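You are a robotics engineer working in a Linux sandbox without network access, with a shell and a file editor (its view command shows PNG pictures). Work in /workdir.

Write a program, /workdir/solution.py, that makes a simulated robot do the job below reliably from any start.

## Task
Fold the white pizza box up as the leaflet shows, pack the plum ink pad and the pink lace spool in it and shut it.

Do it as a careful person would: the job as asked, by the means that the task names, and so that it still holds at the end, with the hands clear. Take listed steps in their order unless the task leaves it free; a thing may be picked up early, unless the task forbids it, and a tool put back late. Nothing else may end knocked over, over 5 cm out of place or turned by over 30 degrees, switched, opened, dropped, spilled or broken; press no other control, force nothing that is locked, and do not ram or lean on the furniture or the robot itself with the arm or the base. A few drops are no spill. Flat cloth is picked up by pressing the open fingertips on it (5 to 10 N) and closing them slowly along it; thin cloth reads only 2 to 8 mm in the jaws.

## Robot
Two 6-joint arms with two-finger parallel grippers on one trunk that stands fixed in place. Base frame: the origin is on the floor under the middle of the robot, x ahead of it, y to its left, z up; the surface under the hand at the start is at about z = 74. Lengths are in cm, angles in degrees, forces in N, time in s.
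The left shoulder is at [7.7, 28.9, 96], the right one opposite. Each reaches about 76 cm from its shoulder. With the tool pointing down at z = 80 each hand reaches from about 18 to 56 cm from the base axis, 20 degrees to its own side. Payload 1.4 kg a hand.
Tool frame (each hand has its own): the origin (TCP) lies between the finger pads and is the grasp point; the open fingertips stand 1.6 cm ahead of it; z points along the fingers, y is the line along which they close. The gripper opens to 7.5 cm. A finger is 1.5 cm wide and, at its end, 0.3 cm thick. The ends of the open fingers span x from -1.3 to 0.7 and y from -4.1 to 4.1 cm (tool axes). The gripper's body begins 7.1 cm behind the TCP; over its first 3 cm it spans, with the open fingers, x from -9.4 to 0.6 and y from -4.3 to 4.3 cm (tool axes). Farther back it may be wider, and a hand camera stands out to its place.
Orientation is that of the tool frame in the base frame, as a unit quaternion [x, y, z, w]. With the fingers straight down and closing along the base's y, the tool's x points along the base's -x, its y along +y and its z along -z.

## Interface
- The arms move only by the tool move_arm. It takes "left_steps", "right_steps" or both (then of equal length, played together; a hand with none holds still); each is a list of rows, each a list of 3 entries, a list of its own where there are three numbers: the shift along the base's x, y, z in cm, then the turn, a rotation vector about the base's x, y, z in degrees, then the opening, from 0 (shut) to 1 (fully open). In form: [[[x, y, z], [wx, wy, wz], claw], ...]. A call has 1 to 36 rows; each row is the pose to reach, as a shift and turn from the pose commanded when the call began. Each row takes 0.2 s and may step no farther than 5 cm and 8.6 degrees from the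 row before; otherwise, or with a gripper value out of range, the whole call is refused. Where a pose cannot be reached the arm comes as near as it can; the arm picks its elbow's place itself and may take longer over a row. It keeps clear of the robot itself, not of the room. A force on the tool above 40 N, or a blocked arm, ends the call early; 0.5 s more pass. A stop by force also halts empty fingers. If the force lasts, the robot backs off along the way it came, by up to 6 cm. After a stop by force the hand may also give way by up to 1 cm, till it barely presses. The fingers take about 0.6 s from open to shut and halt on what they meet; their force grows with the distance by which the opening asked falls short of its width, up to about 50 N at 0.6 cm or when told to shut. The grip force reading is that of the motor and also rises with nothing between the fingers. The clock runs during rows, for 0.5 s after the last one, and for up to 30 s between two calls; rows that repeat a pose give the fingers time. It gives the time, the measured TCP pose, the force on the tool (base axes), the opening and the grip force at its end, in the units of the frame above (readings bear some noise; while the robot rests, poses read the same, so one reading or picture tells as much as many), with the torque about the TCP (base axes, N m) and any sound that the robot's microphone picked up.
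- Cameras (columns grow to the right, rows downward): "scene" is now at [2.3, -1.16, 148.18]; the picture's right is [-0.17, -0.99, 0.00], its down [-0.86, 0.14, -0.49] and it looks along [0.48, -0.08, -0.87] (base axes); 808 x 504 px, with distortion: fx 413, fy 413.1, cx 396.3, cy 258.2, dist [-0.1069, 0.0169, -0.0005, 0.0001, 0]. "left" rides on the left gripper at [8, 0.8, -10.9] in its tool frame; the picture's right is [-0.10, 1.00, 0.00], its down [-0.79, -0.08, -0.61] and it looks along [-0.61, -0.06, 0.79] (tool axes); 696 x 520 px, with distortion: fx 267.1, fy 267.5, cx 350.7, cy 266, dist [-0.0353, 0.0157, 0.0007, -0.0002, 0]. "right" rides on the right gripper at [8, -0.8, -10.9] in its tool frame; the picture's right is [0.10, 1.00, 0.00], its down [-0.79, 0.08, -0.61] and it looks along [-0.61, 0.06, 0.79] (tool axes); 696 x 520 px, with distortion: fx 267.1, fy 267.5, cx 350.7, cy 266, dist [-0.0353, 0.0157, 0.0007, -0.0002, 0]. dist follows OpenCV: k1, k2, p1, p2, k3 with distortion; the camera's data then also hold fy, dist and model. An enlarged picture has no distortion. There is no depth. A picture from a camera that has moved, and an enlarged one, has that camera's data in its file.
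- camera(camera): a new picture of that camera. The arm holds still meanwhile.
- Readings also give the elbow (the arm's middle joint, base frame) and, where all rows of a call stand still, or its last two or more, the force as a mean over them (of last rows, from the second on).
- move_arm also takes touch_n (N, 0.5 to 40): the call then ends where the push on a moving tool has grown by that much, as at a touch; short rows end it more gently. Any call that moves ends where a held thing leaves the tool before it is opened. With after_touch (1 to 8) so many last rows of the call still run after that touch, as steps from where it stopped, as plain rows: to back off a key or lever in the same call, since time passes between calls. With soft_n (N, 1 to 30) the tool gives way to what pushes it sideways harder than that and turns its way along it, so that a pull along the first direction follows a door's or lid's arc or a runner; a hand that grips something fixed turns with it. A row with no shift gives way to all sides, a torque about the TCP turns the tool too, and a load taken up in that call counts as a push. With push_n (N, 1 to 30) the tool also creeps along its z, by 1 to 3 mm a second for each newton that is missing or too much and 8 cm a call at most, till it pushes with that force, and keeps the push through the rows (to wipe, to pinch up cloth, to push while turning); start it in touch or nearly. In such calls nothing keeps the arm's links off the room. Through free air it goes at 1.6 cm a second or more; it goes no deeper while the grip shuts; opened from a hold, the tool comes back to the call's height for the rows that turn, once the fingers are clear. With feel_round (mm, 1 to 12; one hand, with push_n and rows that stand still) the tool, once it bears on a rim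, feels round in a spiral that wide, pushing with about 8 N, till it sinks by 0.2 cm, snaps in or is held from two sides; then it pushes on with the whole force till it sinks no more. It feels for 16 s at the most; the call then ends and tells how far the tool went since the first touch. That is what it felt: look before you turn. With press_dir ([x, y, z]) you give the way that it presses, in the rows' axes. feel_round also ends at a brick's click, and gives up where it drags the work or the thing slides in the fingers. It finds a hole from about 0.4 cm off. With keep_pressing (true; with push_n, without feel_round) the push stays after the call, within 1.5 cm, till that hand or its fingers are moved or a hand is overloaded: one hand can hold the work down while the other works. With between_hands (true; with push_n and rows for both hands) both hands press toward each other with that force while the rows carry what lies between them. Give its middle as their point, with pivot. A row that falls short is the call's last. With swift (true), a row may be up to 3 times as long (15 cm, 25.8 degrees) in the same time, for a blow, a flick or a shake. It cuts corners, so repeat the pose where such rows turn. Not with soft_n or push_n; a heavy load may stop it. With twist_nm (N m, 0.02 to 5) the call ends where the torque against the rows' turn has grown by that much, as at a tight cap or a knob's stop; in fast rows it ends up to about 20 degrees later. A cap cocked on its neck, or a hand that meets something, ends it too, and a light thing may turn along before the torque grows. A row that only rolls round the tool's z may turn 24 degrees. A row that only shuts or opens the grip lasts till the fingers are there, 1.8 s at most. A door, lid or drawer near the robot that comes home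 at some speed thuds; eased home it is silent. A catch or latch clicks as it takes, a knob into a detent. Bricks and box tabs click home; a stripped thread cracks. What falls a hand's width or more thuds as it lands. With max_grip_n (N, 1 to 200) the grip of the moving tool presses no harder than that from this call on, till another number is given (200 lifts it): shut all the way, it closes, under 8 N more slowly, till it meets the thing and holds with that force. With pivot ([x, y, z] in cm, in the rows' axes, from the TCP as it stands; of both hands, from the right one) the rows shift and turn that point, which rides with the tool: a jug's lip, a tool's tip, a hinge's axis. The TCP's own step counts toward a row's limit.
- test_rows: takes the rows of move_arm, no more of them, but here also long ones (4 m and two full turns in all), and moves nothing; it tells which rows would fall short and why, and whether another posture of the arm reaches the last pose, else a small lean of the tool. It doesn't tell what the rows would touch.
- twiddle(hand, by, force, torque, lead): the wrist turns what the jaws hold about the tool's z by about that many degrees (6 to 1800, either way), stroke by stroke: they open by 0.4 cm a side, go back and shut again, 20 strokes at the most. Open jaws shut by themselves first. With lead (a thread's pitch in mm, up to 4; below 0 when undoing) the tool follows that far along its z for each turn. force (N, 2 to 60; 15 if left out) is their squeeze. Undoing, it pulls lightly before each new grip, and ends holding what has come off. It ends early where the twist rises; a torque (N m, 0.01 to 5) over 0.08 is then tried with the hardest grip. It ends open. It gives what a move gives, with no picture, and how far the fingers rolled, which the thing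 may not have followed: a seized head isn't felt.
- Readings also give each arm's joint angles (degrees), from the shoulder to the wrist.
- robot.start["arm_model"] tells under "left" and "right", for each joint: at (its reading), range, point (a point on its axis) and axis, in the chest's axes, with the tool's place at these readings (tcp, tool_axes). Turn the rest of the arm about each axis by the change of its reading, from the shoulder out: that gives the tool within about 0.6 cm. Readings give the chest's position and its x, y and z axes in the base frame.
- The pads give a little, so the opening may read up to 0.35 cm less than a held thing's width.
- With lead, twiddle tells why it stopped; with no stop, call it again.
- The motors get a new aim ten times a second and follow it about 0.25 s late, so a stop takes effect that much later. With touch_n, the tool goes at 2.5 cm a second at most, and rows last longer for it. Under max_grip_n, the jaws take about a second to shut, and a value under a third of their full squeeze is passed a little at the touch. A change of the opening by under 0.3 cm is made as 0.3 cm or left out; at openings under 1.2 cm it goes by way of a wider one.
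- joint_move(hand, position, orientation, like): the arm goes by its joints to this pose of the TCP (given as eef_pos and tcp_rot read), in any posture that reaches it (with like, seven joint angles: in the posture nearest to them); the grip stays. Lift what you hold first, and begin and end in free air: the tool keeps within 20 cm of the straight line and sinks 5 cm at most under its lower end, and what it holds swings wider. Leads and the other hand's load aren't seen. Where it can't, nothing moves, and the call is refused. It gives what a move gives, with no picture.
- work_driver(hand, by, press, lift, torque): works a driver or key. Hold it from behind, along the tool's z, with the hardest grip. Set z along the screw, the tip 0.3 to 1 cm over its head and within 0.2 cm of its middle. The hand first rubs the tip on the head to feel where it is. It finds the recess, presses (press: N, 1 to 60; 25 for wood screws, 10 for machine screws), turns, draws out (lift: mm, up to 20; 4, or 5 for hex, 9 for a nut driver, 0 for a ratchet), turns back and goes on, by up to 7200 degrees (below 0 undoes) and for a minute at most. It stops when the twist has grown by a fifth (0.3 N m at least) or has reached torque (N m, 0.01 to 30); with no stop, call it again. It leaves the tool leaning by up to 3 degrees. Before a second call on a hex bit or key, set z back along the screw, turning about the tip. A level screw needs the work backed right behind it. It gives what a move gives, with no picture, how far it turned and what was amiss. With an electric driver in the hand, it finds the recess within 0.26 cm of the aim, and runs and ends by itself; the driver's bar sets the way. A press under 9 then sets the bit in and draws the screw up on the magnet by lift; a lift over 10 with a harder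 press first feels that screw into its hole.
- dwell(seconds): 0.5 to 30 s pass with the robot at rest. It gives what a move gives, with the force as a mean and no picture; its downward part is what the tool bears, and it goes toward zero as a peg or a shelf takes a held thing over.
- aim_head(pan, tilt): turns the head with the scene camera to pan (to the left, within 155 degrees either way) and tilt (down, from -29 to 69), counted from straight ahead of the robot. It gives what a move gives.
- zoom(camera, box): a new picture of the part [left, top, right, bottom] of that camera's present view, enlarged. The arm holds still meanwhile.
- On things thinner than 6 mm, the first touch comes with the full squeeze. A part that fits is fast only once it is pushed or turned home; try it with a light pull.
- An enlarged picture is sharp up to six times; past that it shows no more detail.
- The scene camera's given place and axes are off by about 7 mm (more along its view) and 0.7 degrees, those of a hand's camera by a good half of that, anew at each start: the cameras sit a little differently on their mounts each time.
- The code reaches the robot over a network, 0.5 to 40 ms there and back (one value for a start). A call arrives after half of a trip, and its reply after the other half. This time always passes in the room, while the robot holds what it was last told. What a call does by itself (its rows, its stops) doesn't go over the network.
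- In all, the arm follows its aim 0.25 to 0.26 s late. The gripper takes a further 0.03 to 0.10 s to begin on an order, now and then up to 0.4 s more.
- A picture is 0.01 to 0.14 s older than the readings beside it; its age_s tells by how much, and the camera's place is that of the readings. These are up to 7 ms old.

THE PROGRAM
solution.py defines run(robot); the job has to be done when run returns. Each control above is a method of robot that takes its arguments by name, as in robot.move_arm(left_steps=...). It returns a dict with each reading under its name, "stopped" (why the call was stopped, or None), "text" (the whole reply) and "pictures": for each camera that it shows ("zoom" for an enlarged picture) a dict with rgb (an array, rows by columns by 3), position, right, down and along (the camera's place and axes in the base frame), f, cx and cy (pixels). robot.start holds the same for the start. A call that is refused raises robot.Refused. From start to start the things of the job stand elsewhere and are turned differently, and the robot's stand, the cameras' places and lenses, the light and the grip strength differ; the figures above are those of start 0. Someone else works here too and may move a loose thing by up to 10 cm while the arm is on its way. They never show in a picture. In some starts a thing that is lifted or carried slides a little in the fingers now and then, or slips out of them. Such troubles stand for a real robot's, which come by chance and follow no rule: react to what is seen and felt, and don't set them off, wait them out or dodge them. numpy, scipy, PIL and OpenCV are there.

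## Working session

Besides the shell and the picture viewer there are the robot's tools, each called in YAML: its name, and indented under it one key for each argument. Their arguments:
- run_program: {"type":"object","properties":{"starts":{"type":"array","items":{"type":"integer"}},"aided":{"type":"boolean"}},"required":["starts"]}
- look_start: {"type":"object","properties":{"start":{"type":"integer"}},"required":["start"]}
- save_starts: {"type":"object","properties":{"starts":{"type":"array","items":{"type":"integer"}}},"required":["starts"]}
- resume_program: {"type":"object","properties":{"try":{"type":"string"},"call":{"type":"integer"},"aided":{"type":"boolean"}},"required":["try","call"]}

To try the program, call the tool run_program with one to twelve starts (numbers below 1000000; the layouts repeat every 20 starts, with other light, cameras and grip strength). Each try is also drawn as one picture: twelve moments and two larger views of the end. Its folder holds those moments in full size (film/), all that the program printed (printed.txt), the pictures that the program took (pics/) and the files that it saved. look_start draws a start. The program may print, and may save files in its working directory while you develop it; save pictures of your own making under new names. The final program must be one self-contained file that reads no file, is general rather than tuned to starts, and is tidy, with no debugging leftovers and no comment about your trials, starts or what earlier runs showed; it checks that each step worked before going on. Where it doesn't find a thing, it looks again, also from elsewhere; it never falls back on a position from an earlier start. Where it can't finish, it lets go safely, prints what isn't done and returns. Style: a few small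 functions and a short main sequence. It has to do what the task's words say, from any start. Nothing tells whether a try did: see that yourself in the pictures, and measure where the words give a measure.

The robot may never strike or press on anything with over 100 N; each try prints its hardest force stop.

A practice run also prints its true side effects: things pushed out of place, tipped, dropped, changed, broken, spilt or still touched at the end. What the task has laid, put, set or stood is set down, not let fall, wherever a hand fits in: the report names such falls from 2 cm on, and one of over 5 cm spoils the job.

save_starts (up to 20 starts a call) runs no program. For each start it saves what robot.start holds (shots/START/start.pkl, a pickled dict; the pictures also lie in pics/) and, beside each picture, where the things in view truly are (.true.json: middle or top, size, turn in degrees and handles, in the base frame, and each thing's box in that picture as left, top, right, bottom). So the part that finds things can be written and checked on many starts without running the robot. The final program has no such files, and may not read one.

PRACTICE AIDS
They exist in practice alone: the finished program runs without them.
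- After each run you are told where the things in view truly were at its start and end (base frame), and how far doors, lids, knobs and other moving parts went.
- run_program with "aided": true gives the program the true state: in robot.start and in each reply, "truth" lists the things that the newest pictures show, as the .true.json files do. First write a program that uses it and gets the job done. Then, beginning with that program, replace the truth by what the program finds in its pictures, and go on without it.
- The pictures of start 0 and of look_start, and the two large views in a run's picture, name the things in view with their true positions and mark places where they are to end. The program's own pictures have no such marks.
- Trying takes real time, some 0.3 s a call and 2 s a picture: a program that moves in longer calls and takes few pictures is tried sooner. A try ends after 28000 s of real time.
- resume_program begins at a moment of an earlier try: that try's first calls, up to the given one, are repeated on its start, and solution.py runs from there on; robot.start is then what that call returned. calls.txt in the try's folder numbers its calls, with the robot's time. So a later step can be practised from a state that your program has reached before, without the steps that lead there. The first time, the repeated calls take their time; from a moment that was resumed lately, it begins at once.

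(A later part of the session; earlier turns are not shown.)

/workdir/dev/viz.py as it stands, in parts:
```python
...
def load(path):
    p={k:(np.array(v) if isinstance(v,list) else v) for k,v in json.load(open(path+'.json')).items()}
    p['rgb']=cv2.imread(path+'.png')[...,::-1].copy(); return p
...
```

```bash
cd /workdir && cat src/b_seeing.py; cat dev/debug.py; cat dev/b.py; cat dev/x2.py dev/x3.py dev/x5.py; cat dev/tr.sh
```

```text
# ---------------------------------------------------------------- seeing

class Camera:
    """A picture, with the place and the lens that it was taken through."""

    def __init__(self, picture):
        self.image = cv2.GaussianBlur(picture["rgb"].astype(np.float32), (0, 0), 0.8) + 1
        self.p = np.array(picture["position"], float)
        left, _, right = np.linalg.svd(np.column_stack([picture[axis] for axis in ("right", "down", "along")]))
        self.R = left @ right
        self.f = np.array([picture["f"], picture.get("fy", picture["f"])], float)
        self.c = np.array([picture["cx"], picture["cy"]], float)
        self.dist = np.array(picture.get("dist", np.zeros(5)), float)

    def at(self, p, R):
        other = copy.copy(self)
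        other.p, other.R = p, R
        return other

    def nudged(self, x, centre):
        R = turn(x[3:])
        return self.at(centre + R @ (self.p - centre) + x[:3], R @ self.R)

    def pixels(self, points):
        d = (np.asarray(points) - self.p) @ self.R
        xy = d[..., :2] / np.maximum(d[..., 2:], 0.1)
        r2 = np.minimum((xy**2).sum(-1, keepdims=True), 4.0)
        k1, k2, p1, p2 = self.dist[:4]
        skew = 2 * xy[..., :1] * xy[..., 1:] * [p1, p2] + (r2 + 2 * xy**2) * [p2, p1]
        return self.c + self.f * (xy * (1 + k1 * r2 + k2 * r2**2) + skew)

    def on_level(self, pixels, z):
        K = np.array([[self.f[0], 0, self.c[0]], [0, self.f[1], self.c[1]], [0, 0, 1]])
        xy = cv2.undistortPoints(np.array(pixels, float).reshape(-1, 1, 2), K, self.dist).reshape(-1, 2)
        rays = np.column_stack([xy, np.ones(len(xy))]) @ self.R.T
        return self.p + rays * ((z - self.p[2]) / rays[:, 2:])

    def whiteness(self):
        return 2 * self.image[..., 2] / (self.image[..., 0] + self.image[..., 1])

    def dark(self, share):
        brightness = self.image.max(2)
        return (brightness < share * np.percentile(brightness[::4, ::4], 90)).astype(np.uint8)

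    def from_above(self, image):
        """The image laid on the table, in the cells of GRID."""
        return cv2.remap(image, self.pixels(GRID).astype(np.float32), None, cv2.INTER_LINEAR)


CELL = 0.5
GRID = np.dstack([*np.meshgrid(np.arange(10, 90, CELL), np.arange(-65, 65, CELL), indexing="ij"), np.full((160, 260), TABLE)])


def sample(image, pixels):
    return map_coordinates(image, [pixels[..., 1], pixels[..., 0]], order=1, cval=np.nan)


def fill(canvas, polygons, value):
    for polygon in np.clip(polygons, -2000, 4000):
        cv2.fillPoly(canvas, [np.round(16 * polygon).astype(np.int32)], value, shift=4)
    return canvas


def climb(score, x, directions, steps):
    """Pattern search for the greatest score."""
    best = score(x)
    for step in steps:
        for _ in range(10):
            before = best
            for direction in directions:
                for trial in (x + step * direction, x - step * direction):
                    value = score(trial)
                    if value > best:
                        x, best = trial, value
                        break
            if best == before:
                break
    return x, best


def cut_edges(length, clear):
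    """The blank's cut edges in short pieces: panel number, both ends and outward normal of each."""
    outlines = [np.array(panel[3], np.float32) for panel in PANELS.values()]
    pieces = []
    for number, outline in enumerate(outlines):
        for a, b in zip(outline, np.roll(outline, -1, 0)):
            normal = unit([(b - a)[1], (a - b)[0]])
            stops = np.linspace(a, b, int(np.linalg.norm(b - a) / length) + 1)
            for start, end in zip(stops, stops[1:]):
                beyond = [tuple(map(float, (start + end) / 2 + d * normal)) for d in clear]
                if all(cv2.pointPolygonTest(other, point, False) < 0 for other in outlines for point in beyond):
                    pieces.append((number, [[*start, 0], [*end, 0]], [*normal, 0]))
    return [np.array(column) for column in zip(*pieces)]


CUT_PANEL, CUT_ENDS, CUT_NORMAL = cut_edges(0.9, (0.1, 0.35))
_, RIM_ENDS, RIM_NORMAL = cut_edges(0.5, (0.15, 0.5, 0.9))
FACES = np.array([[(u, v, 0) for u, v in (panel[3] + panel[3][-1:] * 12)[:12]] for panel in PANELS.values()])
SLOTS = np.array([[(s * u, v, CARD) for u, v in ((3, 7), (6.5, 7), (6.5, 7.5), (3, 7.5))] for s in SIDE])


def rim_of(box, angles):
    """Points along the card's cut edges."""
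    R, t = (np.array(column)[CUT_PANEL] for column in zip(*folded(angles).values()))
    return ((CUT_ENDS[:, :1] @ R.transpose(0, 2, 1))[:, 0] + t) @ box[1].T + box[0]


def drawn(cam, box, angles, canvas):
    """Marks on the canvas where the camera would see level faces of the card (1), steep ones (2) and cut edges (4)."""
    cam = cam.at(box[1].T @ (cam.p - box[0]), box[1].T @ cam.R)
    R, t = (np.array(column) for column in zip(*folded(angles).values()))
    half = CARD / 2 * R[:, None, :, 2]
    faces = FACES @ R.transpose(0, 2, 1) + t[:, None]
    steep = R[:, 2, 2] * np.sign(((cam.p - t) * R[:, :, 2]).sum(1)) < 0.4
    for mark, panels in ((2, steep), (1, ~steep)):
        fill(canvas, cam.pixels(np.vstack([(faces + half)[panels], (faces - half)[panels]])), mark)
    ends = CUT_ENDS @ R[CUT_PANEL].transpose(0, 2, 1) + t[CUT_PANEL, None]
    middle, eye = (ends.mean(1) - t[:, None]) @ R, (cam.p - t[:, None]) @ R
    share = middle[..., 2:] / (middle[..., 2:] - eye[..., 2:] + 1e-9)
    hit = (middle + share * (eye - middle))[..., :2]
    covered = (hit > FACES.min(1)[:, None, :2]) & (hit < FACES.max(1)[:, None, :2]) & (share > 0.003) & (share < 1)
    facing_eye = ((eye[CUT_PANEL, 0] - CUT_ENDS[:, 0]) * CUT_NORMAL).sum(1) > 0
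    strips = np.hstack([ends + half[CUT_PANEL], (ends - half[CUT_PANEL])[:, ::-1]])
    shown = cam.pixels(np.vstack([strips[facing_eye & ~covered.all(2).any(0)], SLOTS]))
    return cv2.fillPoly(canvas, list(np.round(16 * np.clip(shown, -2000, 4000)).astype(np.int32)), 4, shift=4)


def hidden_by_robot(cam, arms):
    mask = cv2.dilate(cv2.morphologyEx(cam.dark(0.4), cv2.MORPH_OPEN, np.ones((7, 7))), np.ones((7, 7)))
    for arm in arms:
        for point in np.vstack([np.linspace(a, b, 12) for a, b in zip(arm.points[1:4], arm.points[2:5])]):
            depth = (point - cam.p) @ cam.R[:, 2]
            if depth > 10:
                cv2.circle(mask, tuple(map(int, cam.pixels(point))), int(7.5 * cam.f[0] / depth), 1, -1)
    return mask > 0


def card_evidence(cam, hidden):
    """1 where the picture shows white card, -1 where it shows wood or a cut edge, 0 where unknown."""
    whiteness = cam.whiteness()
    near_grey = whiteness[~hidden & (whiteness > 0.7) & (whiteness < 1.15)][::7]
    level = np.percentile(near_grey, (20, 97)).mean()
    for _ in range(4):
        wood, card = np.median(near_grey[near_grey < level]), np.percentile(near_grey[near_grey >= level], 60)
        level = wood + 0.45 * (card - wood)
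    return np.where(hidden, 0, np.clip((whiteness - level) / (0.25 * (card - wood)), -1, 1)).astype(np.float32)


def edge_evidence(cam):
    """Near 1 on thin brown lines, such as the card's cut edges."""
    lines = cv2.morphologyEx(cam.image[..., 0] / (cam.image[..., 2] + 8), cv2.MORPH_TOPHAT, np.ones((9, 9)))
    return cv2.GaussianBlur(np.clip((lines - 0.05) / 0.2, 0, 1), (0, 0), 1.2)


def flat_template(yaw, size=150):
    faces = (FACES @ turn(yaw * UP).T)[..., 1::-1]
    return fill(np.zeros((size, size), np.uint8), faces / CELL + size // 2, 1)


def find_blank(evidence):
    """The place of the flat blank in a view from above, and how well its shape fits there (up to 1)."""
    padded, found = cv2.copyMakeBorder(evidence, 75, 75, 75, 75, cv2.BORDER_CONSTANT, value=0), []
    for yaw in range(-60, 61, 3):
        inside = flat_template(yaw)
        around = cv2.dilate(inside, np.ones((9, 9))) - inside
        template = (inside / inside.sum() - around / around.sum()).astype(np.float32) / 2
        _, best, _, (column, row) = cv2.minMaxLoc(cv2.matchTemplate(padded, template, cv2.TM_CCORR)[:-1, :-1])
        found.append((best, *GRID[row, column, :2], yaw))
    return np.array(max(found)[1:]), max(found)[0]


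def fit_box(cam, faces, backdrop, place, angles, free):
    """Shifts the box and bends its free creases till its drawing agrees best with the picture."""
    def drawing(x, canvas):
        return drawn(cam, box_at(*x[:3]), {**angles, **dict(zip(free, x[3:]))}, canvas)

    def score(x, edge_weight):
        marks = drawing(x, backdrop.copy())
        agreement = [cv2.mean(image, marks & mark)[0] * cv2.countNonZero(marks & mark) for mark, image in gains.items()]
        return np.dot(agreement, (1, 1, edge_weight)) - 3 * np.minimum(abs(x - guess)[3:], 40).sum()

    def refined(x, edge_weights):
        for edge_weight in edge_weights:
            merit = partial(score, edge_weight=edge_weight)
            for bend in bends:
                trials = x + np.outer(np.arange(-150, 151, 3), bend)
                x = max([x, *(trial for trial in trials if (lowest < trial[3:]).all() and trial[3:].max() < 125)], key=merit)
            x, best = climb(merit, x, shifts + [10 * bend for bend in bends], (0.3, 0.12, 0.05))
        return x, best

    guess = np.r_[place, [angles[name] for name in free]]
    gains = {1: faces, 2: np.maximum(faces, -0.15), 4: edge_evidence(cam) * (faces != 0)}   # steep faces take on the table's colour
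    axes, lowest = np.eye(len(guess)), np.array([-75 if "ear" in name else -8 for name in free])
    shifts = [axes[0], axes[1], 4 * axes[2], 4 * axes[2] - 0.45 * axes[0]]
    bends = list(axes[3:]) + [axes[3 + i] - axes[3 + j] for i, a in enumerate(free) for j, b in enumerate(free) if PANELS[b][0] == a]
    shifted, _ = climb(partial(score, edge_weight=0), guess, shifts, (2, 0.7, 0.25))
    x, _ = max(refined(shifted, (0, 4, 9)), refined(guess, (4, 9)), key=lambda result: result[1])
    covered = faces[drawing(x, np.zeros_like(backdrop)) == 1]
    return x[:3], dict(zip(free, x[3:])), covered.sum() / (abs(covered).sum() + 1)


def fit_flat(cam, centre, box, reaches, cm, deg):
    """Moves the camera about centre till the flat blank's rim lies on the picture's edges.

    Returns the camera, how firmly the picture holds it, and the number of rim points that fit.
    """
    points, normals = (RIM_ENDS.mean(1) + CARD * UP) @ box[1].T + box[0], RIM_NORMAL @ box[1].T
    dark = cv2.dilate(cam.dark(0.3), np.ones((5, 5))).astype(np.float32)
    x, prior = np.zeros(6), np.repeat([1 / cm, 1 / deg], 3) ** 2
    for reach in reaches:
        now = cam.nudged(x, centre)
        at = now.pixels(points)
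        out = (now.pixels(points + 0.05 * np.cross(UP, normals)) - at)[:, ::-1] * [1, -1]
        out *= np.sign(((now.pixels(points + 0.05 * normals) - at) * out).sum(1))[:, None]
        out /= np.linalg.norm(out, axis=1, keepdims=True) + 1e-9
        line = at[:, None] + out[:, None] * np.arange(-reach, reach + 0.1, 0.25)[:, None]
        image, gap = (250 * cam.whiteness(), 2) if reach > 4 else (cam.image[..., 2], 1)
        step = np.nan_to_num(sample(image, line - gap * out[:, None]) - sample(image, line + gap * out[:, None]))
        step[sample(dark, line) > 0] = 0
        ok = (step.max(1) > 10) & ((points - now.p) @ now.R[:, 2] > 0.45 * np.linalg.norm(points - now.p, axis=1))
        found = line[np.arange(len(points)), step.argmax(1)][ok]

        def miss(y):
            return ((cam.nudged(y, centre).pixels(points[ok]) - found) * out[ok]).sum(1)

        scale = max(0.5, reach / 4)
        for _ in range(4):
            r = miss(x)
            J = np.column_stack([(miss(x + 1e-3 * axis) - r) / 1e-3 for axis in np.eye(6)])
            weight = 1 / (1 + (r / scale) ** 2) / (4 * scale) ** 2
            firmness = J.T @ (J * weight[:, None])
            x = x - np.linalg.solve(firmness + np.diag(prior), J.T @ (weight * r) + prior * x)
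    return cam.nudged(x, centre), firmness, int((abs(miss(x)) < 1).sum())


def finger_corners(cam, read, width):
    """The two fingertips' corners in the tool frame and in the hand camera's picture."""
    points, pixels = TIP + np.outer([-1, 1], (width / 2 + 0.12) * Y), []
    for x, y in (cam.pixels(read[0] + points @ read[1].T) - 20).astype(int):
        grey = cv2.resize(cam.image[y:y + 48, x:x + 40].mean(2), None, fx=6, fy=6, interpolation=cv2.INTER_CUBIC)
        _, labels = cv2.connectedComponents((grey < (np.percentile(grey, 3) + np.median(grey[:40])) / 2).astype(np.uint8))
        rows, columns = np.nonzero(labels == np.bincount(labels[-1], minlength=2)[1:].argmax() + 1)
        if not len(rows):
            return None
        pixels.append([x + (columns[rows < rows.min() + 15].mean() + 0.5) / 6 - 0.5, y + rows.min() / 6 - 0.5])
    return points, np.array(pixels)


Item = namedtuple("Item", "name hand rim height width keep_off colour")
PAD = Item("plum ink pad", "left", np.array([(u * 2.4, v * 3.4, 0) for u in (-1, 1) for v in (-1, 1)]), 1.7, 5.0, 30.5,
           lambda r, g, b: (b > 1.35 * g) & (r > 1.15 * g) & (b > 0.95 * r))
SPOOL = Item("pink lace spool", "right", np.array([(*cs(a), 0) for a in range(0, 360, 20)]) * 2.7, 1.8, 5.4, 28.0,
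             lambda r, g, b: (r > 1.3 * g) & (b > 0.86 * g) & (r > 1.12 * b))


def find_item(cam, item, near=None, level=TABLE):
    """The place (x, y, yaw) of an item that lies flat, from the patch of its colour; None if unseen."""
    def outline(x):
        rim = item.rim @ turn(x[2] * UP).T + [x[0], x[1], level]
        return cv2.convexHull(cam.pixels(np.vstack([rim, rim + item.height * UP])).astype(np.float32))

    def overlap(x):
        mine = outline(x)
        both = cv2.intersectConvexConvex(mine, patch)[0]
        return both / (cv2.contourArea(mine) + cv2.contourArea(patch) - both + 1e-6)

    mask = (item.colour(*cam.image.transpose(2, 0, 1)) & (cam.image.max(2) > 30)).astype(np.uint8)
    mask = cv2.morphologyEx(cv2.morphologyEx(mask, cv2.MORPH_OPEN, np.ones((2, 2))), cv2.MORPH_CLOSE, np.ones((5, 5)))
    found = [(0.0, None)]
    for contour in cv2.findContours(mask, cv2.RETR_EXTERNAL, cv2.CHAIN_APPROX_SIMPLE)[0]:
        patch = cv2.convexHull(contour).astype(np.float32)
        x, y, _ = cam.on_level(patch.mean(0), level + item.height / 2)[0]
        if cv2.contourArea(patch) > 150 and (near is None or math.dist((x, y), near[:2]) < 14):
            start = max((np.array([x, y, yaw]) for yaw in range(-90, 90, 15)), key=overlap)
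            found.append(climb(overlap, start, np.diag([1, 1, 15]), (0.5, 0.2, 0.08, 0.03))[::-1])
    fit, place = max(found, key=lambda pair: pair[0])
    return place if fit > 0.72 else None


# ================================================================ DEV LAYER
import pickle, base64, zlib, time, signal
np.set_printoptions(precision=2, suppress=True, linewidth=200)
NAMES = {"left side": "far", "right side": "near", "left front ear": "far front ear", "right front ear": "near front ear", "left back ear": "far back ear", "right back ear": "near back ear", "front wall": "front", "wall top": "top", "inner wall": "inner", "back wall": "back", "lid": "lid", "lid flap": "flap", "left lid wing": "far wing", "right lid wing": "near wing"}
SHORT = lambda n: n if " " not in n else "".join(w[0] for w in n.split())
class DBG: calls = 0; log = []; marks = {}; told = {}; verbose = 0; lines = []; looks = []
def say(*a, level=0):
    s = re.sub(r"\[ +", "[", re.sub(" +", " ", " ".join(map(str, a))))
    DBG.lines.append(s)
    if level <= DBG.verbose: print(s)
def truth(cell):
    t = cell.reply.get("truth") or []
    return {x["name"].replace("white pizza box ", ""): x for x in (t["things"] if isinstance(t, dict) else t)}
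def true_place(cell):
    b = truth(cell).get("white pizza box")
    return None if not b or "centre" not in b else np.array([*b["centre"][:2], (b["yaw"] + 360) % 360 - 180, b["tilt"]])
def true_angles(cell):
    T = truth(cell); return {v: T[k]["now"] for k, v in NAMES.items() if k in T and "now" in T[k]}
_call = Cell.call
def call(self, control, **k):
    r = _call(self, control, **k); DBG.calls += 1
    A = true_angles(self); ch = {n: a for n, a in A.items() if abs(a - DBG.told.get(n, 0)) >= 1.5}; DBG.told.update(ch)
    import traceback
    where = "<".join(f.name for f in traceback.extract_stack()[::-1] if f.name not in ("call", "play", "move", "go", "<module>", "<lambda>", "run", "achieve", "_achieve", "look_", "do_job", "experiment", "persist", "prepare", "touch_", "bear_") and "solution" in f.filename)[:26]
    DBG.log.append((DBG.calls, control, where, dict(self.aim), {a: b for a, b in r.items() if a not in ("pictures", "arm_model")}))
    heard = [l for l in r["text"].split("\n") if "heard" in l]
    if control == "move_arm":
        s = f"#{DBG.calls} {where}"
        for h in HANDS:
            if h + "_steps" in k and self.read(h)[0][2] < 90: s += f" {h[0].upper()}{self.box[1].T @ (self.model[h].tool(joints(h, *self.read(h)))[0] - self.box[0])}|{np.linalg.norm(r[h + '_wrist_force']):.0f} w{self.width(h):.1f}"
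        say(s, true_place(self), *(f"{SHORT(n)}={a:.0f}" for n, a in ch.items()), *heard, level=2)
    if r["stopped"] or "out of reach" in r["text"]: say(f"#{DBG.calls} {where} STOP", (r["stopped"] or "")[:110], [l[:150] for l in r["text"].split("\n") if "out of reach" in l], level=1 if "left the tool" in (r["stopped"] or "") else 0)
    return r
Cell.call = call
_fit = fit_box
_play = Cell.play
def play(self, rows, options):
    left = _play(self, rows, options)
    if DBG.lines and re.match(r"#\d+ (follow|lift_edge)", DBG.lines[-1]):
        h = next(iter(rows[0])); DBG.lines[-1] += re.sub(" +", " ", f" F{np.round(self.box[1].T @ self.feel(h, TIP)[1], 1)}")
    return left
Cell.play = play
def fit_box(*a):
    out = _fit(*a); DBG.fit = out[2]; DBG.looks.append((DBG.calls, a[0].p, a[0].R, a[3:], out)); return out
_look = Cell.look
def look_(self, *free, **expected):
    try: return _look(self, *free, **expected)
    finally:
        A, tp = true_angles(self), true_place(self)
        say(f"#{DBG.calls} look", np.round(place_of(self.box), 1), "" if tp is None else np.round(place_of(self.box) - tp[:3], 1), f"fit {DBG.fit:.2f}", *(f"{SHORT(n)}={self.angles[n]:.0f}" + (f"/{A[n]:.0f}" if n in A else "") for n in (*free, *expected)), level=1)
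Cell.look = look_
_touch = Cell.touch
def touch_(self, hand, way):
    z = self.model[hand].x[2]; _touch(self, hand, way); say(f"touch {hand} {self.model[hand].x[2] - z:.2f}", level=1)
Cell.touch = touch_
def mark(cell, tag):
    d = {k: v for k, v in cell.__dict__.items() if k not in ("robot", "reply", "model", "eye", "items")}
    d.update(x={h: (m.x, 0) for h, m in cell.model.items()}, eye={**cell.eye.__dict__, "image": None}, items={n: p for n, (_, p) in cell.items.items()}, calls=DBG.calls)
    DBG.marks[tag] = zlib.compress(pickle.dumps(d)); say("MARK", tag, DBG.calls, level=1)
def restore(cell, blob):
    d = pickle.loads(zlib.decompress(blob))
    for h, (x, droop) in d.pop("x").items(): cell.model[h].x = x
    cell.eye = Camera.__new__(Camera); cell.eye.__dict__.update(d.pop("eye"), image=np.zeros((504, 808, 3), np.float32))
    cell.items = {n: (PAD if n == PAD.name else SPOOL, p) for n, p in d.pop("items").items()}
    DBG.calls = d.pop("calls"); cell.__dict__.update(d)
    return cell
def flush():
    pickle.dump(DBG.marks, open("marks.pkl", "wb")); pickle.dump((DBG.log, DBG.looks), open("log.pkl", "wb")); open("trace.txt", "w").write("\n".join(DBG.lines))
_Stopped_init = Stopped.__init__
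def _stopped(self, *a): _Stopped_init(self, *a); say("Stopped:", str(a[0])[:60])
Stopped.__init__ = _stopped
_achieve = achieve
class Enough(Exception): pass
DBG.until = None
def achieve(cell, step, shift):
    if is_done(cell, step): return
    n = DBG.calls
    try: _achieve(cell, step, shift)
    finally:
        A = true_angles(cell)
        say(f"== {step.what} #{n}-{DBG.calls} at", np.round(place_of(cell.box)), *(f"{SHORT(k)}={cell.angles[k]:.0f}" + (f"/{A[k]:.0f}" if k in A else "") for k in "+".join(step.limits).split("+")))
    mark(cell, step.what)
    if DBG.until and DBG.until in step.what: raise Enough()
_persist = persist
def persist(cell, what, attempt):
    n = DBG.calls; _persist(cell, what, attempt); say(f"== {what} #{n}-{DBG.calls}", level=0 if "pack" in what or DBG.calls - n > 40 else 1); mark(cell, what)
    if DBG.until and DBG.until in what: raise Enough()
def run(robot):
    import resource; resource.setrlimit(resource.RLIMIT_CPU, (1500, 1500))
    DBG.calls = 0; DBG.log = []; DBG.marks = {}; DBG.told = {}; DBG.lines = []; DBG.looks = []
    cell = Cell(robot); t = time.time()
    if STATE: restore(cell, base64.b64decode(STATE))
    try: experiment(cell)
    except (Unfinished, Stopped, Enough) as why: say("ENDED:", why)
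    finally: say(f"calls {DBG.calls} real {time.time() - t:.0f}s"); flush()
#!/usr/bin/env python3
"""b.py exp.py [rundir tag]: src + dev layer + experiment -> solution.py"""
import sys,glob,pickle,base64,zlib
src=''.join(open(f).read() for f in sorted(glob.glob('/workdir/src/*.py')))+open('/workdir/dev/debug.py').read()
state=None
if len(sys.argv)>2:
    blob=pickle.load(open(glob.glob(f'/workdir/runs/{sys.argv[2]}')[0]+'/marks.pkl','rb'))[sys.argv[3]]
    state=base64.b64encode(blob); print('resume call',pickle.loads(zlib.decompress(blob))['calls'],len(state))
src+=f'STATE={state!r}\n'+open('/workdir/dev/'+sys.argv[1]).read()
compile(src,'solution.py','exec'); open('/workdir/solution.py','w').write(src)
def experiment(cell):
    DBG.verbose = 0
    do_job(cell)
def experiment(cell):
    DBG.verbose=-1
    try: prepare(cell); do_job(cell); print("ALL DONE", DBG.calls)
    except Unfinished as why: withdraw(cell); print("UNFINISHED", why, DBG.calls)
def experiment(cell):
    DBG.verbose = 0; DBG.until = "stand the near"
    do_job(cell)
#!/bin/bash
# tr.sh run lo hi [exclude]
awk -v lo=$2 -v hi=$3 '{n=substr($1,2)+0} $1~/^#/{keep=(n>=lo&&n<=hi)} keep' /workdir/runs/$1*/trace.txt | grep -v "${4:-touch\|hold_down\|park\|stop_hold\|MARK}" | sed 's/STOP stopped in row \([0-9]*\) (\([a-z]*\) hand): the held thing left.*/left-tool \1 \2/; s/roll_front/rf/; s/raise_front/Rf/; s/\. /  /g; s/  */ /g' | cut -c1-150
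```

```bash
cd /workdir && ls runs | tail -8; dev/tr.sh 083_start24 494 612 "touch\|hold_down\|park\|stop_hold\|MARK\|fold_wing\|pick\|bring\|fold_flap\|raise_back" | cut -c1-170; dev/tr.sh 083_start24 455 494
```

```text
078_start24
079_start23
080_start23
080_start24
081_start24
082_start24
083_start23
083_start24
#494 look [42.2 -2.2 12.7] [0.1 -0.4 0.7] fit 0.99 front=90/90
== lock the inner wall #437-494 at [42 -2 13.] front=90/90
#495 pinch_front<carry<make_roo L[-0.61 7.55 11.05]|7 w4.0 [42.1 -1.8 12 0 ]
#496 look [42.2 -2.2 12.9] [0.1 -0.4 0.9] fit 0.98
#497 pinch_front<carry<make_roo L[-0.74 7.63 3.05]|3 w0.9 [42 -1.8 12 0 ] inner=100
#498 pinch_front<carry<make_roo L[-0.74 7.63 3.05]|2 w0.9 [42 -1.8 12 0 ]
#499 carry<make_room L[2.35 10.15 3.04]|6 w0.9 [41.7 0.9 -10 0 ]
#500 look [41.8 0.5 -9.1] [0.1 -0.4 0.9] fit 0.99 back=6/-0 lid=-7/0
#512 look [42 0.7 -8.6] [0.2 -0.4 0.4] fit 1.00 back=42/42 lid=4/4
== raise the back wall #494-512 at [42 1 -9.] back=42/42
#513 pinch_front<carry<make_roo L[-0.75 7.74 3 ]|5 w0.9 [41.8 1.1 -9 0 ]
#514 carry<make_room L[6.35 17.72 3.01]|6 w0.9 [50.2 9.8 -11 0 ]
#515 look [50.2 9.4 -10.5] [0 -0.4 0.5] fit 0.97 back=41/42 lid=5/4
#523 look [50.5 9.4 -10.2] [0.1 -0.3 0.8] fit 0.95 back=45/41 lid=-2/4 nw=89/89
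== fold the near wing in #512-523 at [50 9 -10.] nw=89/89
#524 pinch_front<carry<make_roo L[-0.66 7.58 3 ]|7 w0.8 [50.5 9.7 -11 0 ]
#525 carry<make_room L[-6.09 5.6 3.06]|8 w0.8 [43.9 9 -18 0 ]
#526 look [44 8.6 -17.6] [0.1 -0.4 0.4] fit 0.99 back=45/41 lid=-2/4
#534 look [44.1 8.7 -17.1] [0.1 -0.3 0.9] fit 0.99 back=46/41 lid=-3/4 fw=89
== fold the far wing in #523-534 at [44 9 -17.] fw=89
#535 pinch_front<carry<make_roo L[-0.68 7.61 2.98]|6 w0.8 [44.2 8.9 -18 0 ]
#536 carry<make_room L[-2.62 5.95 3.01]|5 w0.8 [44.6 8 3 0 ]
#537 look [44.6 7.6 3.9] [0 -0.4 0.9] fit 0.96 back=44/41 lid=-2/4
#544 look [44.7 7.5 3.9] [0 -0.4 0.9] fit 0.94 back=49/43 lid=-3/4 flap=62
== fold the flap in #534-544 at [45 8 4.] flap=62
#545 pinch_front<carry<make_roo L[-0.67 7.62 3.02]|5 w0.8 [44.7 7.9 3 0 ]
#546 carry<make_room<stow L[-1.08 4.15 3.01]|8 w0.8 [45.9 4.8 14 0 ] top=79
#547 look [46 4.4 14.8] [0.1 -0.4 0.8] fit 0.90 back=47/43 lid=-1/4
#548 release_front<stow L[-0.66 7.54 10.68]|3 w2.9 [45.9 4.8 14 0 ] top=77
#550 look [46 4.4 14.8] [0.1 -0.4 0.8] fit 0.92
#562 look [46 4.4 14.8] [0.1 -0.4 0.8] fit 0.91
== pack the plum ink pad #544-563
#564 look [46 4.4 14.8] [0.1 -0.4 0.8] fit 0.91
#578 look [46 4.4 14.8] [0.1 -0.4 0.8] fit 0.91
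== pack the pink lace spool #563-579
#580 pinch_front<carry<make_roo L[-0.71 7.7 12.05]|1 w3.9 [45.9 4.8 14 0 ]
#581 look [46 4.4 14.8] [0.1 -0.4 0.8] fit 0.91
#582 pinch_front<carry<make_roo L[-0.71 7.6 4.08]|3 w0.9 [45.9 4.8 14 0 ] inner=104
#583 pinch_front<carry<make_roo L[-0.71 7.6 4.08]|3 w0.9 [45.9 4.8 14 0 ]
#584 carry<make_room L[0.24 8.47 4.04]|6 w0.9 [45.4 5.3 5 0 ]
#585 look [45.5 5 5.6] [0.1 -0.3 0.6] fit 0.93 back=46/42 lid=-2/4
#586 release_front<shut L[-0.68 7.56 11.81]|2 w3.0 [45.4 5.3 5 0 ] top=75
#588 look [45.5 5 5.5] [0.1 -0.3 0.5] fit 0.94
#589 shut L[0.3 12.82 10.53]|4 w1.0 [45.4 5.3 5 0 ]
#590 look [45.5 5 5.5] [0.1 -0.3 0.5] fit 0.94
#591 shut [45.4 5.3 5 0 ]
#592 shut L[0.13 9.53 5.3 ]|4 w1.0 R[0.19 -20.83 6.29]|6 w7.5 [45.4 5.3 5 0 ]
#593 shut L[0.19 9.19 5.44]|2 w1.0 R[0.16 -8.49 8.28]|4 w7.5 [45.4 5.2 5 0 ] back=90 lid=18
#594 shut R[0.18 -5.65 7.27]|8 w7.5 [45.5 5.3 5 0 ] lid=64
#595 shut L[0.24 10.55 10.46]|2 w0.0 R[0.27 -5.9 7.13]|4 w7.5 [45.5 5.1 5 0 ]
#596 shut L[0.19 8.03 9.64]|6 w0.0 R[0.19 -5.62 7.23]|6 w7.5 [45.5 5.3 5 0 ] flap=91
#597 shut L[0.14 8.55 5.9 ]|6 w0.0 R[0.16 -4.85 6.99]|13 w7.5 [45.5 5.3 5 0 ] lid=74 flap=97
#598 shut L[-0.83 14.62 13.44]|3 w1.0 R[0.31 -4.78 6.81]|10 w7.5 [45.4 6.1 6 0 ] back=86 lid=79 flap=89
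#599 shut R[-0.05 -4.17 6.82]|31 w7.5 [45.4 6.1 6 0 ] back=91 lid=74 flap=95
#601 shut [45.4 5.6 5 0 ] back=51 lid=44 flap=60
#604 look [45.5 5.3 6.2] [0.1 -0.3 1.2] fit 0.90 back=54 lid=41/44
#605 shut L[0.31 12.8 10.52]|2 w1.0 [45.4 5.6 5 0 ]
#606 look [45.5 5.3 6.2] [0.1 -0.3 1.2] fit 0.90
#607 shut [45.4 5.6 5 0 ]
#608 shut L[0.14 9.48 5.27]|3 w1.0 R[0.24 -13.52 9.92]|4 w7.5 [45.4 5.5 5 0 ]
#609 shut L[0.11 9.21 5.52]|4 w1.0 R[0.15 -8.19 9.26]|10 w7.4 [45.4 5.5 5 0 ] back=89 lid=51
#610 shut R[0.14 -5.09 8.57]|17 w7.5 [45.4 5.5 5 0 ] fbe=93 nbe=93 back=91 lid=71
#611 shut L[0.17 9.59 9.57]|3 w0.0 R[0.2 -5.24 8.47]|16 w7.4 [45.4 5.5 5 0 ] lid=75
#612 shut L[0.1 8 9.55]|7 w0.0 R[0.17 -4.84 8.59]|15 w7.5 [45.4 5.8 6 0 ]
#455 withdraw R[-2.89 -8.84 13.49]|3 w2.0 [39.2 2.7 12 0 ] front=86
#458 withdraw L[-2.92 6.39 10.87]|6 w4.6 [41.7 -0.8 12 0 ] front=52 top=4 inner=64
#458 withdraw STOP ['left hand out of reach, approached as far as the arm can: row 8 (row 8: joint 4 at its end (1 is at the shoulder); short by 2.2 c
Stopped: out of reach
#462 look [41.9 -1.2 12.9] [0.2 -0.4 0.9] fit 0.99 front=54/52
#464 look [41.9 -1.2 12.9] [0.2 -0.4 0.9] fit 0.98
#472 rf L[-4.73 11.55 6.43]|1 w6.6 [41.8 -0.5 12 0 ]
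#473 rf L[-4.77 7.54 7.74]|13 w6.6 [41.8 -0.7 13 0 ] ffe=95 nfe=95 front=91
#474 rf L[-4.77 8.2 6.51]|6 w3.9 [41.8 -0.8 13 0 ] ffe=97 nfe=97
#475 rf L[-5.14 6.78 4.31]|4 w2.9 [41.5 -0.7 13 0 ] ffe=90 nfe=90 front=89 top=11 inner=131
#475 rf left-tool 21 left
#476 rf L[-4.92 6.34 3.96]|14 w2.9 R[-1.3 -4.36 1.4 ]|20 w0.0 [41.6 -0.7 13 0 ]
#477 press<rf L[-4.97 6.66 3.83]|8 w2.6 [41.6 -0.7 13 0 ] inner=137
#478 press<rf L[-5.06 6.97 3.96]|2 w2.6 [41.6 -0.7 13 0 ]
#478 press<rf left-tool 5 left
#479 press<rf L[-5.01 6.87 3.87]|8 w2.5 R[-1.24 -4.25 1.39]|19 w0.0 [41.6 -0.7 13 0 ]
#480 let_go<rf R[-1.67 -4.39 1.96]|3 w0.0 [41.6 -0.7 13 0 ]
#481 let_go<rf R[-1.64 -4.41 9.94]|5 w0.0 [41.6 -0.7 13 0 ]
#484 press<rf L[-4.94 7.17 3.99]|1 w1.1 [41.6 -1.2 12 0 ] front=91 top=44 inner=127
#485 press<rf L[-5.07 7.06 3.46]|19 w1.8 [41.6 -1.4 12 0 ] top=69 inner=104
#486 press<rf L[-4.78 7.25 3.81]|5 w0.9 [41.8 -1.3 12 1 ] top=58 inner=121 back=-1
#487 press<rf L[-4.96 7.09 3.46]|20 w1.7 [41.9 -1.5 12 0 ] top=69 inner=109
#488 press<rf L[-4.71 7.17 3.83]|6 w1.0 [42 -1.3 12 0 ] top=55 inner=121
#489 press<rf L[-4.89 7.18 3.59]|4 w1.0 [42 -1.3 12 0 ] top=71 inner=108
#489 press<rf left-tool 11 left
#490 press<rf L[-4.92 7.2 3.21]|21 w1.7 [42 -1.4 12 0 ] top=80 inner=99 heard: click, click
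#491 rf L[-4.66 6.47 14.22]|2 w6.0 [42.1 -1.8 12 0 ]
#494 look [42.2 -2.2 12.7] [0.1 -0.4 0.7] fit 0.99 front=90/90
== lock the inner wall #437-494 at [42 -2 13.] front=90/90
```

```bash
cd /workdir && ls runs/083_start24 runs/083_start24/pics | head -40; ls start0/pics; cat dev/load.py; cat dev/ang.py
```

```text
runs/083_start24:
calls.txt
film
film.png
log.pkl
marks.pkl
pics
printed.txt
solution.py
trace.txt

runs/083_start24/pics:
000_left.json
000_left.png
000_right.json
000_right.png
000_scene.json
000_scene.png
006_scene.json
006_scene.png
007_zoom.json
007_zoom.png
008_zoom.json
008_zoom.png
010_left.json
010_left.png
013_left.json
013_left.png
015_left.json
015_left.png
018_left.json
018_left.png
020_left.json
020_left.png
023_left.json
023_left.png
025_left.json
025_left.png
028_left.json
028_left.png
000_left.json
000_left.png
000_right.json
000_right.png
000_scene.json
000_scene.png
"""exec this to get the final program's names (offline work)"""
import sys,pickle,json,glob,time
_src=''.join(open(f).read() for f in sorted(glob.glob('/workdir/src/*.py')))
open('/tmp/all.py','w').write(_src)
exec(compile(_src,'/tmp/all.py','exec'))
np.set_printoptions(precision=2,suppress=True,linewidth=200)
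class Dummy:
    start=pickle.load(open('/workdir/shots/17/start.pkl','rb'))
def states():
    """(step, angles before) through the job"""
    c=Cell(Dummy()); c.distances=np.full(GRID.shape[:2],50.0); out=[]
    for st in [*tray_steps(),*lid_steps(),Step('shut',shut,{})]:
        out.append((st,dict(c.angles)))
        r=Rehearsal(c,partial(st.act,attempt=0)); c.angles=r.angles
        if 'lift the front' in st.what: c.angles['front']=3
    return out
import zlib
def pic(path):
    p=json.load(open(path[:-4]+'.json')); p['rgb']=cv2.imread(path)[...,::-1].copy(); return p
def cell_of(run,tag='ready'):
    d=pickle.loads(zlib.decompress(pickle.load(open(glob.glob(f'/workdir/runs/{run}')[0]+'/marks.pkl','rb'))[tag])); cell=Cell(Dummy())
    for h,(x,droop) in d.pop("x").items(): cell.model[h].x=x
    cell.eye=Camera.__new__(Camera); cell.eye.__dict__.update(d.pop("eye"),image=np.zeros((504,808,3),np.float32))
    cell.items={n:(PAD if n==PAD.name else SPOOL,p) for n,p in d.pop("items").items()}; d.pop('calls'); cell.__dict__.update(d); return cell
def log_of(run): return pickle.load(open(glob.glob(f'/workdir/runs/{run}')[0]+'/log.pkl','rb'))
def sheet(ims,cols=3,w=530,out='/tmp/a.png'):
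    ims=[cv2.imread(p) if isinstance(p,str) else np.ascontiguousarray(p[...,::-1]) for p in ims]
    ims=[cv2.resize(i,(w,int(w*i.shape[0]/i.shape[1])),interpolation=cv2.INTER_AREA) for i in ims]
    h=max(i.shape[0] for i in ims); S=np.zeros(((len(ims)+cols-1)//cols*h,cols*w,3),np.uint8)
    for k,i in enumerate(ims): S[k//cols*h:k//cols*h+i.shape[0],k%cols*w:(k%cols+1)*w]=i
    cv2.imwrite(out,S)
def look_data(run,n):
    """camera, evidence, cell args of the look that ended at call n"""
    log,looks=log_of(run); d=glob.glob(f'/workdir/runs/{run}')[0]
    k,p,R,args,out=[l for l in looks if l[0]==n][-1]
    i=[j for j,l in enumerate(looks) if l[0]==n][-1]
    zs=sorted(glob.glob(d+'/pics/*zoom.png'),key=lambda s:int(s.split('/')[-1].split('_')[0])); allz=[x[0] for x in log if x[1]=='zoom']
    cam=Camera(pic(zs[len(zs)-len(allz)+allz.index(n)])).at(p,R)
    r=[x[4] for x in log if x[0]==n][0]
    arms=[links(h,joints(h,np.array(r[h+'_eef_pos']),Rotation.from_quat(r[h+'_tcp_rot']).as_matrix())) for h in HANDS]
    return cam,card_evidence(cam,hidden_by_robot(cam,arms)),args,out,r
def overlay(cam,ev,place,angles):
    im=np.clip(cam.image,0,255).astype(np.uint8); m=drawn(cam,box_at(*place),angles,np.zeros(ev.shape,np.uint8))&3
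    e=np.dstack([(127+120*ev).astype(np.uint8)]*3); cv2.drawContours(e,cv2.findContours(m,cv2.RETR_LIST,cv2.CHAIN_APPROX_NONE)[0],-1,(255,0,0),1)
    return im,e
import sys,pickle,glob
N={"left side":"far","right side":"near","left front ear":"ffe","right front ear":"nfe","left back ear":"fbe","right back ear":"nbe","front wall":"front","wall top":"top","inner wall":"inner","back wall":"back","lid":"lid","lid flap":"flap","left lid wing":"fw","right lid wing":"nw"}
log,_=pickle.load(open(glob.glob('/workdir/runs/'+sys.argv[1])[0]+'/log.pkl','rb'))
want=sys.argv[2].split(','); lo,hi=map(int,sys.argv[3:5]) if len(sys.argv)>3 else (0,9999); last={}
for n,c,w,a,r in log:
    t=r.get('truth') or []; t=t['things'] if isinstance(t,dict) else t
    A={N[x['name'][16:]]:x['now'] for x in t if x['name'][16:] in N and 'now' in x}
    ch={k:A[k] for k in want if k in A and abs(A[k]-last.get(k,-99))>=0.3}; last.update(ch)
    if ch and lo<=n<=hi: print(n,w[:14],f"t={r['t']:.0f}",*(f"{k}={v}" for k,v in ch.items()))
```

```bash
cd /workdir && ls -d runs/07[5-7]*; python3 dev/ang.py '077*' top,inner | tail -22; echo; python3 dev/ang.py '083_start24' top,inner 488 620; echo; python3 dev/ang.py '076*' top,inner | tail -12; dev/tr.sh 077 0 9999 | grep "shut\|look" | tail -16
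```

```text
runs/075_start22
runs/076_start22
runs/077_start22
409 pinch_front<ca t=865 top=88.6 inner=92.1
433 release_front< t=949 top=87.6 inner=91.5
466 pinch_front<ca t=1008 top=88.1 inner=92.5
470 release_front< t=1016 top=87.3 inner=91.9
488 pinch_front<ca t=1058 inner=93.2
492 release_front< t=1066 top=86.8 inner=92.4
505 shut t=1097 top=87.5

488 press<roll_fro t=1038 top=55.2 inner=121.2
489 press<roll_fro t=1040 top=71.3 inner=108.5
490 press<roll_fro t=1043 top=80.5 inner=98.8
491 roll_front t=1046 top=80.1
497 pinch_front<ca t=1062 inner=100.5
514 carry<make_roo t=1109 top=79.6 inner=100.9
536 carry<make_roo t=1186 top=79.2 inner=101.3
548 release_front< t=1226 top=77.1 inner=101.8
582 pinch_front<ca t=1299 inner=103.5
584 carry<make_roo t=1301 top=76.7
586 release_front< t=1306 top=75.0 inner=103.9

353 hold_down<roll t=723 top=39.7 inner=22.1
363 roll_front t=744 top=93.7 inner=44.8
364 press<roll_fro t=746 top=97.2 inner=56.9
366 press<roll_fro t=752 top=97.7
371 press<roll_fro t=760 top=96.7 inner=62.1
372 press<roll_fro t=762 top=70.2 inner=105.0
373 press<roll_fro t=764 inner=110.2
375 press<roll_fro t=770 top=88.3 inner=90.9
382 pinch_front<ca t=787 inner=92.2
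389 raise_back t=802 top=88.8
390 raise_back t=804 inner=91.8
445 pinch_front<fo t=984 inner=92.2
#492 release_front<shut L[-0.65 7.66 11.41]|3 w3.0 [40.3 3.5 2 0 ] top=87
#494 look [39.9 4 2.2] [-0.4 0.5 0.2] fit 0.93
#495 shut L[0.28 12.79 10.54]|3 w1.0 [40.3 3.5 2 0 ]
#496 look [39.9 4 2.2] [-0.4 0.5 0.2] fit 0.93
#497 shut [40.3 3.5 2 0 ]
#498 shut L[0.12 9.51 5.39]|3 w1.0 R[0.37 -21.88 5.12]|3 w7.5 [40.3 3.5 2 0 ]
#499 shut L[0.22 9.29 5.48]|3 w1.0 R[-0.02 -8.44 8.33]|6 w7.5 [40.3 3.3 2 0 ] back=90 lid=18
#500 shut R[0.08 -5.69 7.32]|5 w7.5 [40.4 3.4 3 0 ] lid=63
#501 shut L[0.28 10.5 10.58]|2 w0.0 R[0.11 -5.91 7.1 ]|2 w7.5 [40.4 3.2 2 0 ] lid=64
#502 shut L[0.24 8.06 9.64]|4 w0.0 R[0.19 -5.69 7.24]|4 w7.5 [40.4 3.3 3 0 ] flap=91
#503 shut L[0.15 8.58 5.7 ]|5 w0.0 R[0.21 -4.73 6.69]|7 w7.5 [40.5 3.5 3 0 ] lid=78 flap=98
#504 shut L[-0.89 14.71 13.44]|3 w1.0 R[0.14 -5.22 6.3 ]|3 w7.5 [40.4 3.7 3 0 ] back=87 lid=84 flap=91
#505 shut R[-0.04 -4.37 5.57]|11 w7.5 [40.4 3.7 3 0 ] back=90 lid=92 flap=88
#507 shut [40.4 3.7 3 0 ] back=88 lid=95 flap=84
#510 look [40 4.2 2.9] [-0.4 0.5 -0.1] fit 0.86 back=88 lid=91/95
== shut the lid #485-510 at [40 4 3.] back=88 lid=91/95
```

```bash
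cd /workdir && dev/tr.sh 083_start24 395 456 "park\|stop_hold\|MARK"; python3 - <<'E'
import pickle
log,_=pickle.load(open('/workdir/runs/083_start24/log.pkl','rb'))
r=[x for x in log if x[0]==494][0][4]
t=r['truth']; t=t['things'] if isinstance(t,dict) else t
for x in t:
    if 'pizza' in x['name']: print({k:v for k,v in x.items() if k not in('box',)})
E
```

```text
#397 look [39.5 1.5 7.4] [0.3 -0.4 0.4] fit 0.99 top=54/4
== lift the front #375-397 at [39 1 7.] front=0/1 top=54/4
#398 hold_down<Rf R[-0.31 -1.75 10.5 ]|3 w0.0 [39.2 1.9 7 0 ]
#399 look [39.4 1.5 7.2] [0.2 -0.4 0.2] fit 0.99
#400 hold_down<Rf R[-0.27 -1.75 2.52]|3 w0.0 [39.2 1.9 7 0 ]
#401 touch<hold_down<raise_fron R[-0.32 -1.76 1.91]|2 w0.0 [39.2 1.9 7 0 ]
#402 touch<hold_down<raise_fron R[-0.2 -1.61 1.78]|7 w0.0 [39.3 2 7 0 ]
#403 touch<hold_down<raise_fron R[-0.17 -1.57 1.75]|7 w0.0 [39.3 2.1 7 0 ]
#404 touch<hold_down<raise_fron R[-0.09 -1.46 1.72]|8 w0.0 [39.4 2.3 7 0 ]
touch right -0.12
#405 hold_down<Rf R[-0.26 -1.58 1.37]|13 w0.0 [39.4 2.3 7 0 ]
#406 Rf L[-0.66 20.71 4.87]|3 w5.7 [39.4 2.3 7 0 ]
#407 Rf L[-0.72 14.18 3.6 ]|4 w5.7 [39.4 2.3 7 0 ]
#408 Rf L[-0.85 6.13 9.8 ]|4 w5.4 [39.4 2.3 7 0 ] front=7 top=2
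#409 Rf L[-1.35 6.53 6.95]|2 w5.4 [39.4 2.3 7 0 ]
#411 Rf L[-0.61 16.16 13.93]|2 w5.4 [39.4 2.3 7 0 ]
#416 look [39.6 1.8 7.4] [0.2 -0.4 0.4] fit 1.00 front=2/7
#417 hold_down<Rf R[-0.27 -1.84 10.49]|2 w1.3 [39.4 2.2 7 0 ]
#418 look [39.6 1.9 7.2] [0.2 -0.3 0.2] fit 0.99
#419 hold_down<Rf R[-0.22 -1.75 2.54]|2 w0.0 [39.4 2.2 7 0 ]
#420 touch<hold_down<raise_fron R[-0.34 -1.72 1.87]|2 w0.0 [39.4 2.2 7 0 ]
#421 touch<hold_down<raise_fron R[-0.36 -1.75 1.71]|6 w0.0 [39.4 2.2 7 0 ]
#422 touch<hold_down<raise_fron R[-0.26 -1.63 1.66]|8 w0.0 [39.5 2.4 7 0 ]
#423 touch<hold_down<raise_fron R[-0.18 -1.49 1.6 ]|8 w0.0 [39.5 2.5 7 0 ]
#424 touch<hold_down<raise_fron R[-0.08 -1.37 1.58]|11 w0.0 [39.6 2.7 7 0 ]
#425 touch<hold_down<raise_fron R[0.01 -1.24 1.52]|12 w0.0 [39.7 2.8 7 0 ]
touch right 0.02
#426 hold_down<Rf R[-0.17 -1.48 1.37]|10 w0.0 [39.7 2.8 7 0 ]
#427 Rf L[-0.66 20.75 4.94]|3 w5.4 [39.7 2.8 7 0 ]
#428 Rf L[-0.77 14.13 3.63]|3 w5.4 [39.7 2.8 7 0 ]
#429 Rf L[-0.82 6.26 9.75]|5 w5.4 [39.7 2.8 7 0 ] front=82 top=7 inner=68
#430 Rf L[-0.81 5.94 7.76]|7 w5.3 [39.7 2.8 7 0 ] top=12 inner=110
#432 Rf L[-0.54 16.28 13.93]|3 w5.4 [39.7 2.8 7 0 ] front=36 top=4 inner=64
#437 look [39.9 2.3 7.2] [0.3 -0.5 0.2] fit 0.99 front=39/36
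== raise the front wall #397-437 at [40 2 7.] front=39/36
#438 hold_down<rf R[-1.13 -4.37 10.58]|1 w0.0 [39.6 2.8 7 0 ]
#439 look [39.9 2.3 7 ] [0.3 -0.5 -0 ] fit 0.99
#440 hold_down<rf R[-1.07 -4.25 2.68]|3 w0.0 [39.6 2.8 7 0 ]
#441 touch<hold_down<rf R[-1.14 -4.29 1.8 ]|1 w0.0 [39.6 2.8 7 0 ]
#442 touch<hold_down<rf R[-1.11 -4.29 1.74]|3 w0.0 [39.6 2.8 7 0 ]
#443 touch<hold_down<rf R[-1.1 -4.12 1.67]|7 w0.0 [39.7 2.9 7 0 ]
#444 touch<hold_down<rf R[-1.02 -3.95 1.59]|9 w0.0 [39.8 3.1 7 0 ]
#445 touch<hold_down<rf R[-0.97 -3.91 1.57]|8 w0.0 [39.8 3.2 7 0 ]
#446 touch<hold_down<rf R[-0.92 -3.8 1.55]|12 w0.0 [39.9 3.3 6 0 ]
#447 touch<hold_down<rf R[-0.8 -3.64 1.49]|14 w0.0 [39.9 3.5 7 0 ]
#448 touch<hold_down<rf R[-0.79 -3.59 1.48]|15 w0.0 [40 3.6 7 0 ]
touch right -0.02
#449 hold_down<rf R[-0.9 -3.85 1.42]|7 w0.0 [40 3.6 7 0 ]
#450 rf L[-5.12 11.95 7 ]|11 w6.6 [39.8 3.2 8 0 ] front=38 top=2
#451 rf L[-4.91 7.22 8.57]|13 w6.6 [39.7 2.8 10 0 ] near=88 ffe=109 nfe=109 front=91 top=4
#452 rf L[-4.92 7.91 7.36]|11 w3.8 [39.8 2.8 10 0 ]
#453 rf L[-5.2 5.98 6.1 ]|34 w3.1 [39.8 2.8 10 0 ] top=10 inner=95
#454 press<rf L[-6.06 6.81 6.71]|6 w2.6 [39.2 2.7 12 0 ] ffe=91 nfe=90 front=85 inner=100
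#454 press<rf STOP stopped in row 9 (left hand): the force on the tool passed its limit at 45 N (the readings are from after the []
Stopped: stopped in row 9 (left hand): the force on the tool passed i
#455 withdraw R[-2.89 -8.84 13.49]|3 w2.0 [39.2 2.7 12 0 ] front=86
{'name': 'white pizza box', 'centre': [42.1, -1.8, 74.2], 'size': [17.3, 15.8, 0.3], 'yaw': -168.0, 'tilt': 0, 'foot_top_z': [74.0, 74.3]}
{'name': 'white pizza box inside', 'top': [42.1, -2.0, 74.3], 'size': [14.6, 12.1], 'yaw': -168.0}
{'name': 'white pizza box right lid wing', 'centre': [36.5, -23.9, 74.2], 'handles': [[35.4, -25.2, 74.2]], 'moves': 'turns', 'axis': [-0.21, 0.98, 0.0], 'pivot': [38.3, -23.2, 74.2], 'now': 1.2, 'shut_open': [90.0, 0.0]}
{'name': 'white pizza box lid flap', 'centre': [48.2, -30.6, 74.2], 'handles': [[48.5, -31.8, 74.2]], 'moves': 'turns', 'axis': [-0.98, -0.21, 0.0], 'pivot': [47.8, -28.7, 74.1], 'now': 0.1, 'shut_open': [90.0, 0.0]}
{'name': 'white pizza box lid', 'centre': [46.3, -21.5, 74.2], 'moves': 'turns', 'axis': [-0.98, -0.21, 0.0], 'pivot': [44.7, -14.2, 74.2], 'now': -0.1, 'shut_open': [90.0, 0.0]}
{'name': 'white pizza box right back ear', 'centre': [37.8, -10.5, 76.6], 'handles': [[39.8, -10.1, 76.2]], 'moves': 'turns', 'axis': [-0.02, 0.0, 1.0], 'pivot': [35.1, -11.0, 76.6], 'now': 88.8, 'shut_open': [90.0, 0.0]}
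{'name': 'white pizza box back wall', 'centre': [44.2, -11.9, 74.2], 'moves': 'turns', 'axis': [-0.98, -0.21, 0.0], 'pivot': [43.7, -9.5, 74.2], 'now': 0.1, 'shut_open': [90.0, 0.0]}
{'name': 'white pizza box left lid wing', 'centre': [56.1, -19.7, 74.2], 'handles': [[57.7, -20.5, 74.2]], 'moves': 'turns', 'axis': [0.21, -0.98, 0.0], 'pivot': [54.3, -19.8, 74.2], 'now': 1.2, 'shut_open': [90.0, 0.0]}
{'name': 'white pizza box wall top', 'centre': [40.5, 5.6, 79.0], 'moves': 'turns', 'axis': [0.98, 0.21, 0.0], 'pivot': [40.4, 6.0, 79.0], 'now': 80.1, 'shut_open': [90.0, 0.0]}
{'name': 'white pizza box front wall', 'centre': [40.4, 6.0, 76.6], 'moves': 'turns', 'axis': [0.98, 0.21, 0.0], 'pivot': [40.4, 5.9, 74.1], 'now': 89.5, 'shut_open': [90.0, 0.0]}
{'name': 'white pizza box right front ear', 'centre': [34.8, 4.4, 76.6], 'handles': [[37.0, 4.9, 76.2]], 'moves': 'turns', 'axis': [0.02, 0.0, -1.0], 'pivot': [32.0, 3.8, 76.6], 'now': 89.6, 'shut_open': [90.0, 0.0]}
{'name': 'white pizza box inner wall', 'centre': [40.5, 5.3, 76.7], 'handles': [[40.5, 5.2, 75.1]], 'moves': 'turns', 'axis': [0.98, 0.21, 0.0], 'pivot': [40.5, 5.3, 79.1], 'now': 98.9, 'shut_open': [90.0, 0.0]}
{'name': 'white pizza box right side', 'centre': [33.6, -3.6, 76.6], 'moves': 'turns', 'axis': [-0.21, 0.98, 0.0], 'pivot': [33.6, -3.6, 74.2], 'now': 89.0, 'shut_open': [90.0, 0.0]}
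```

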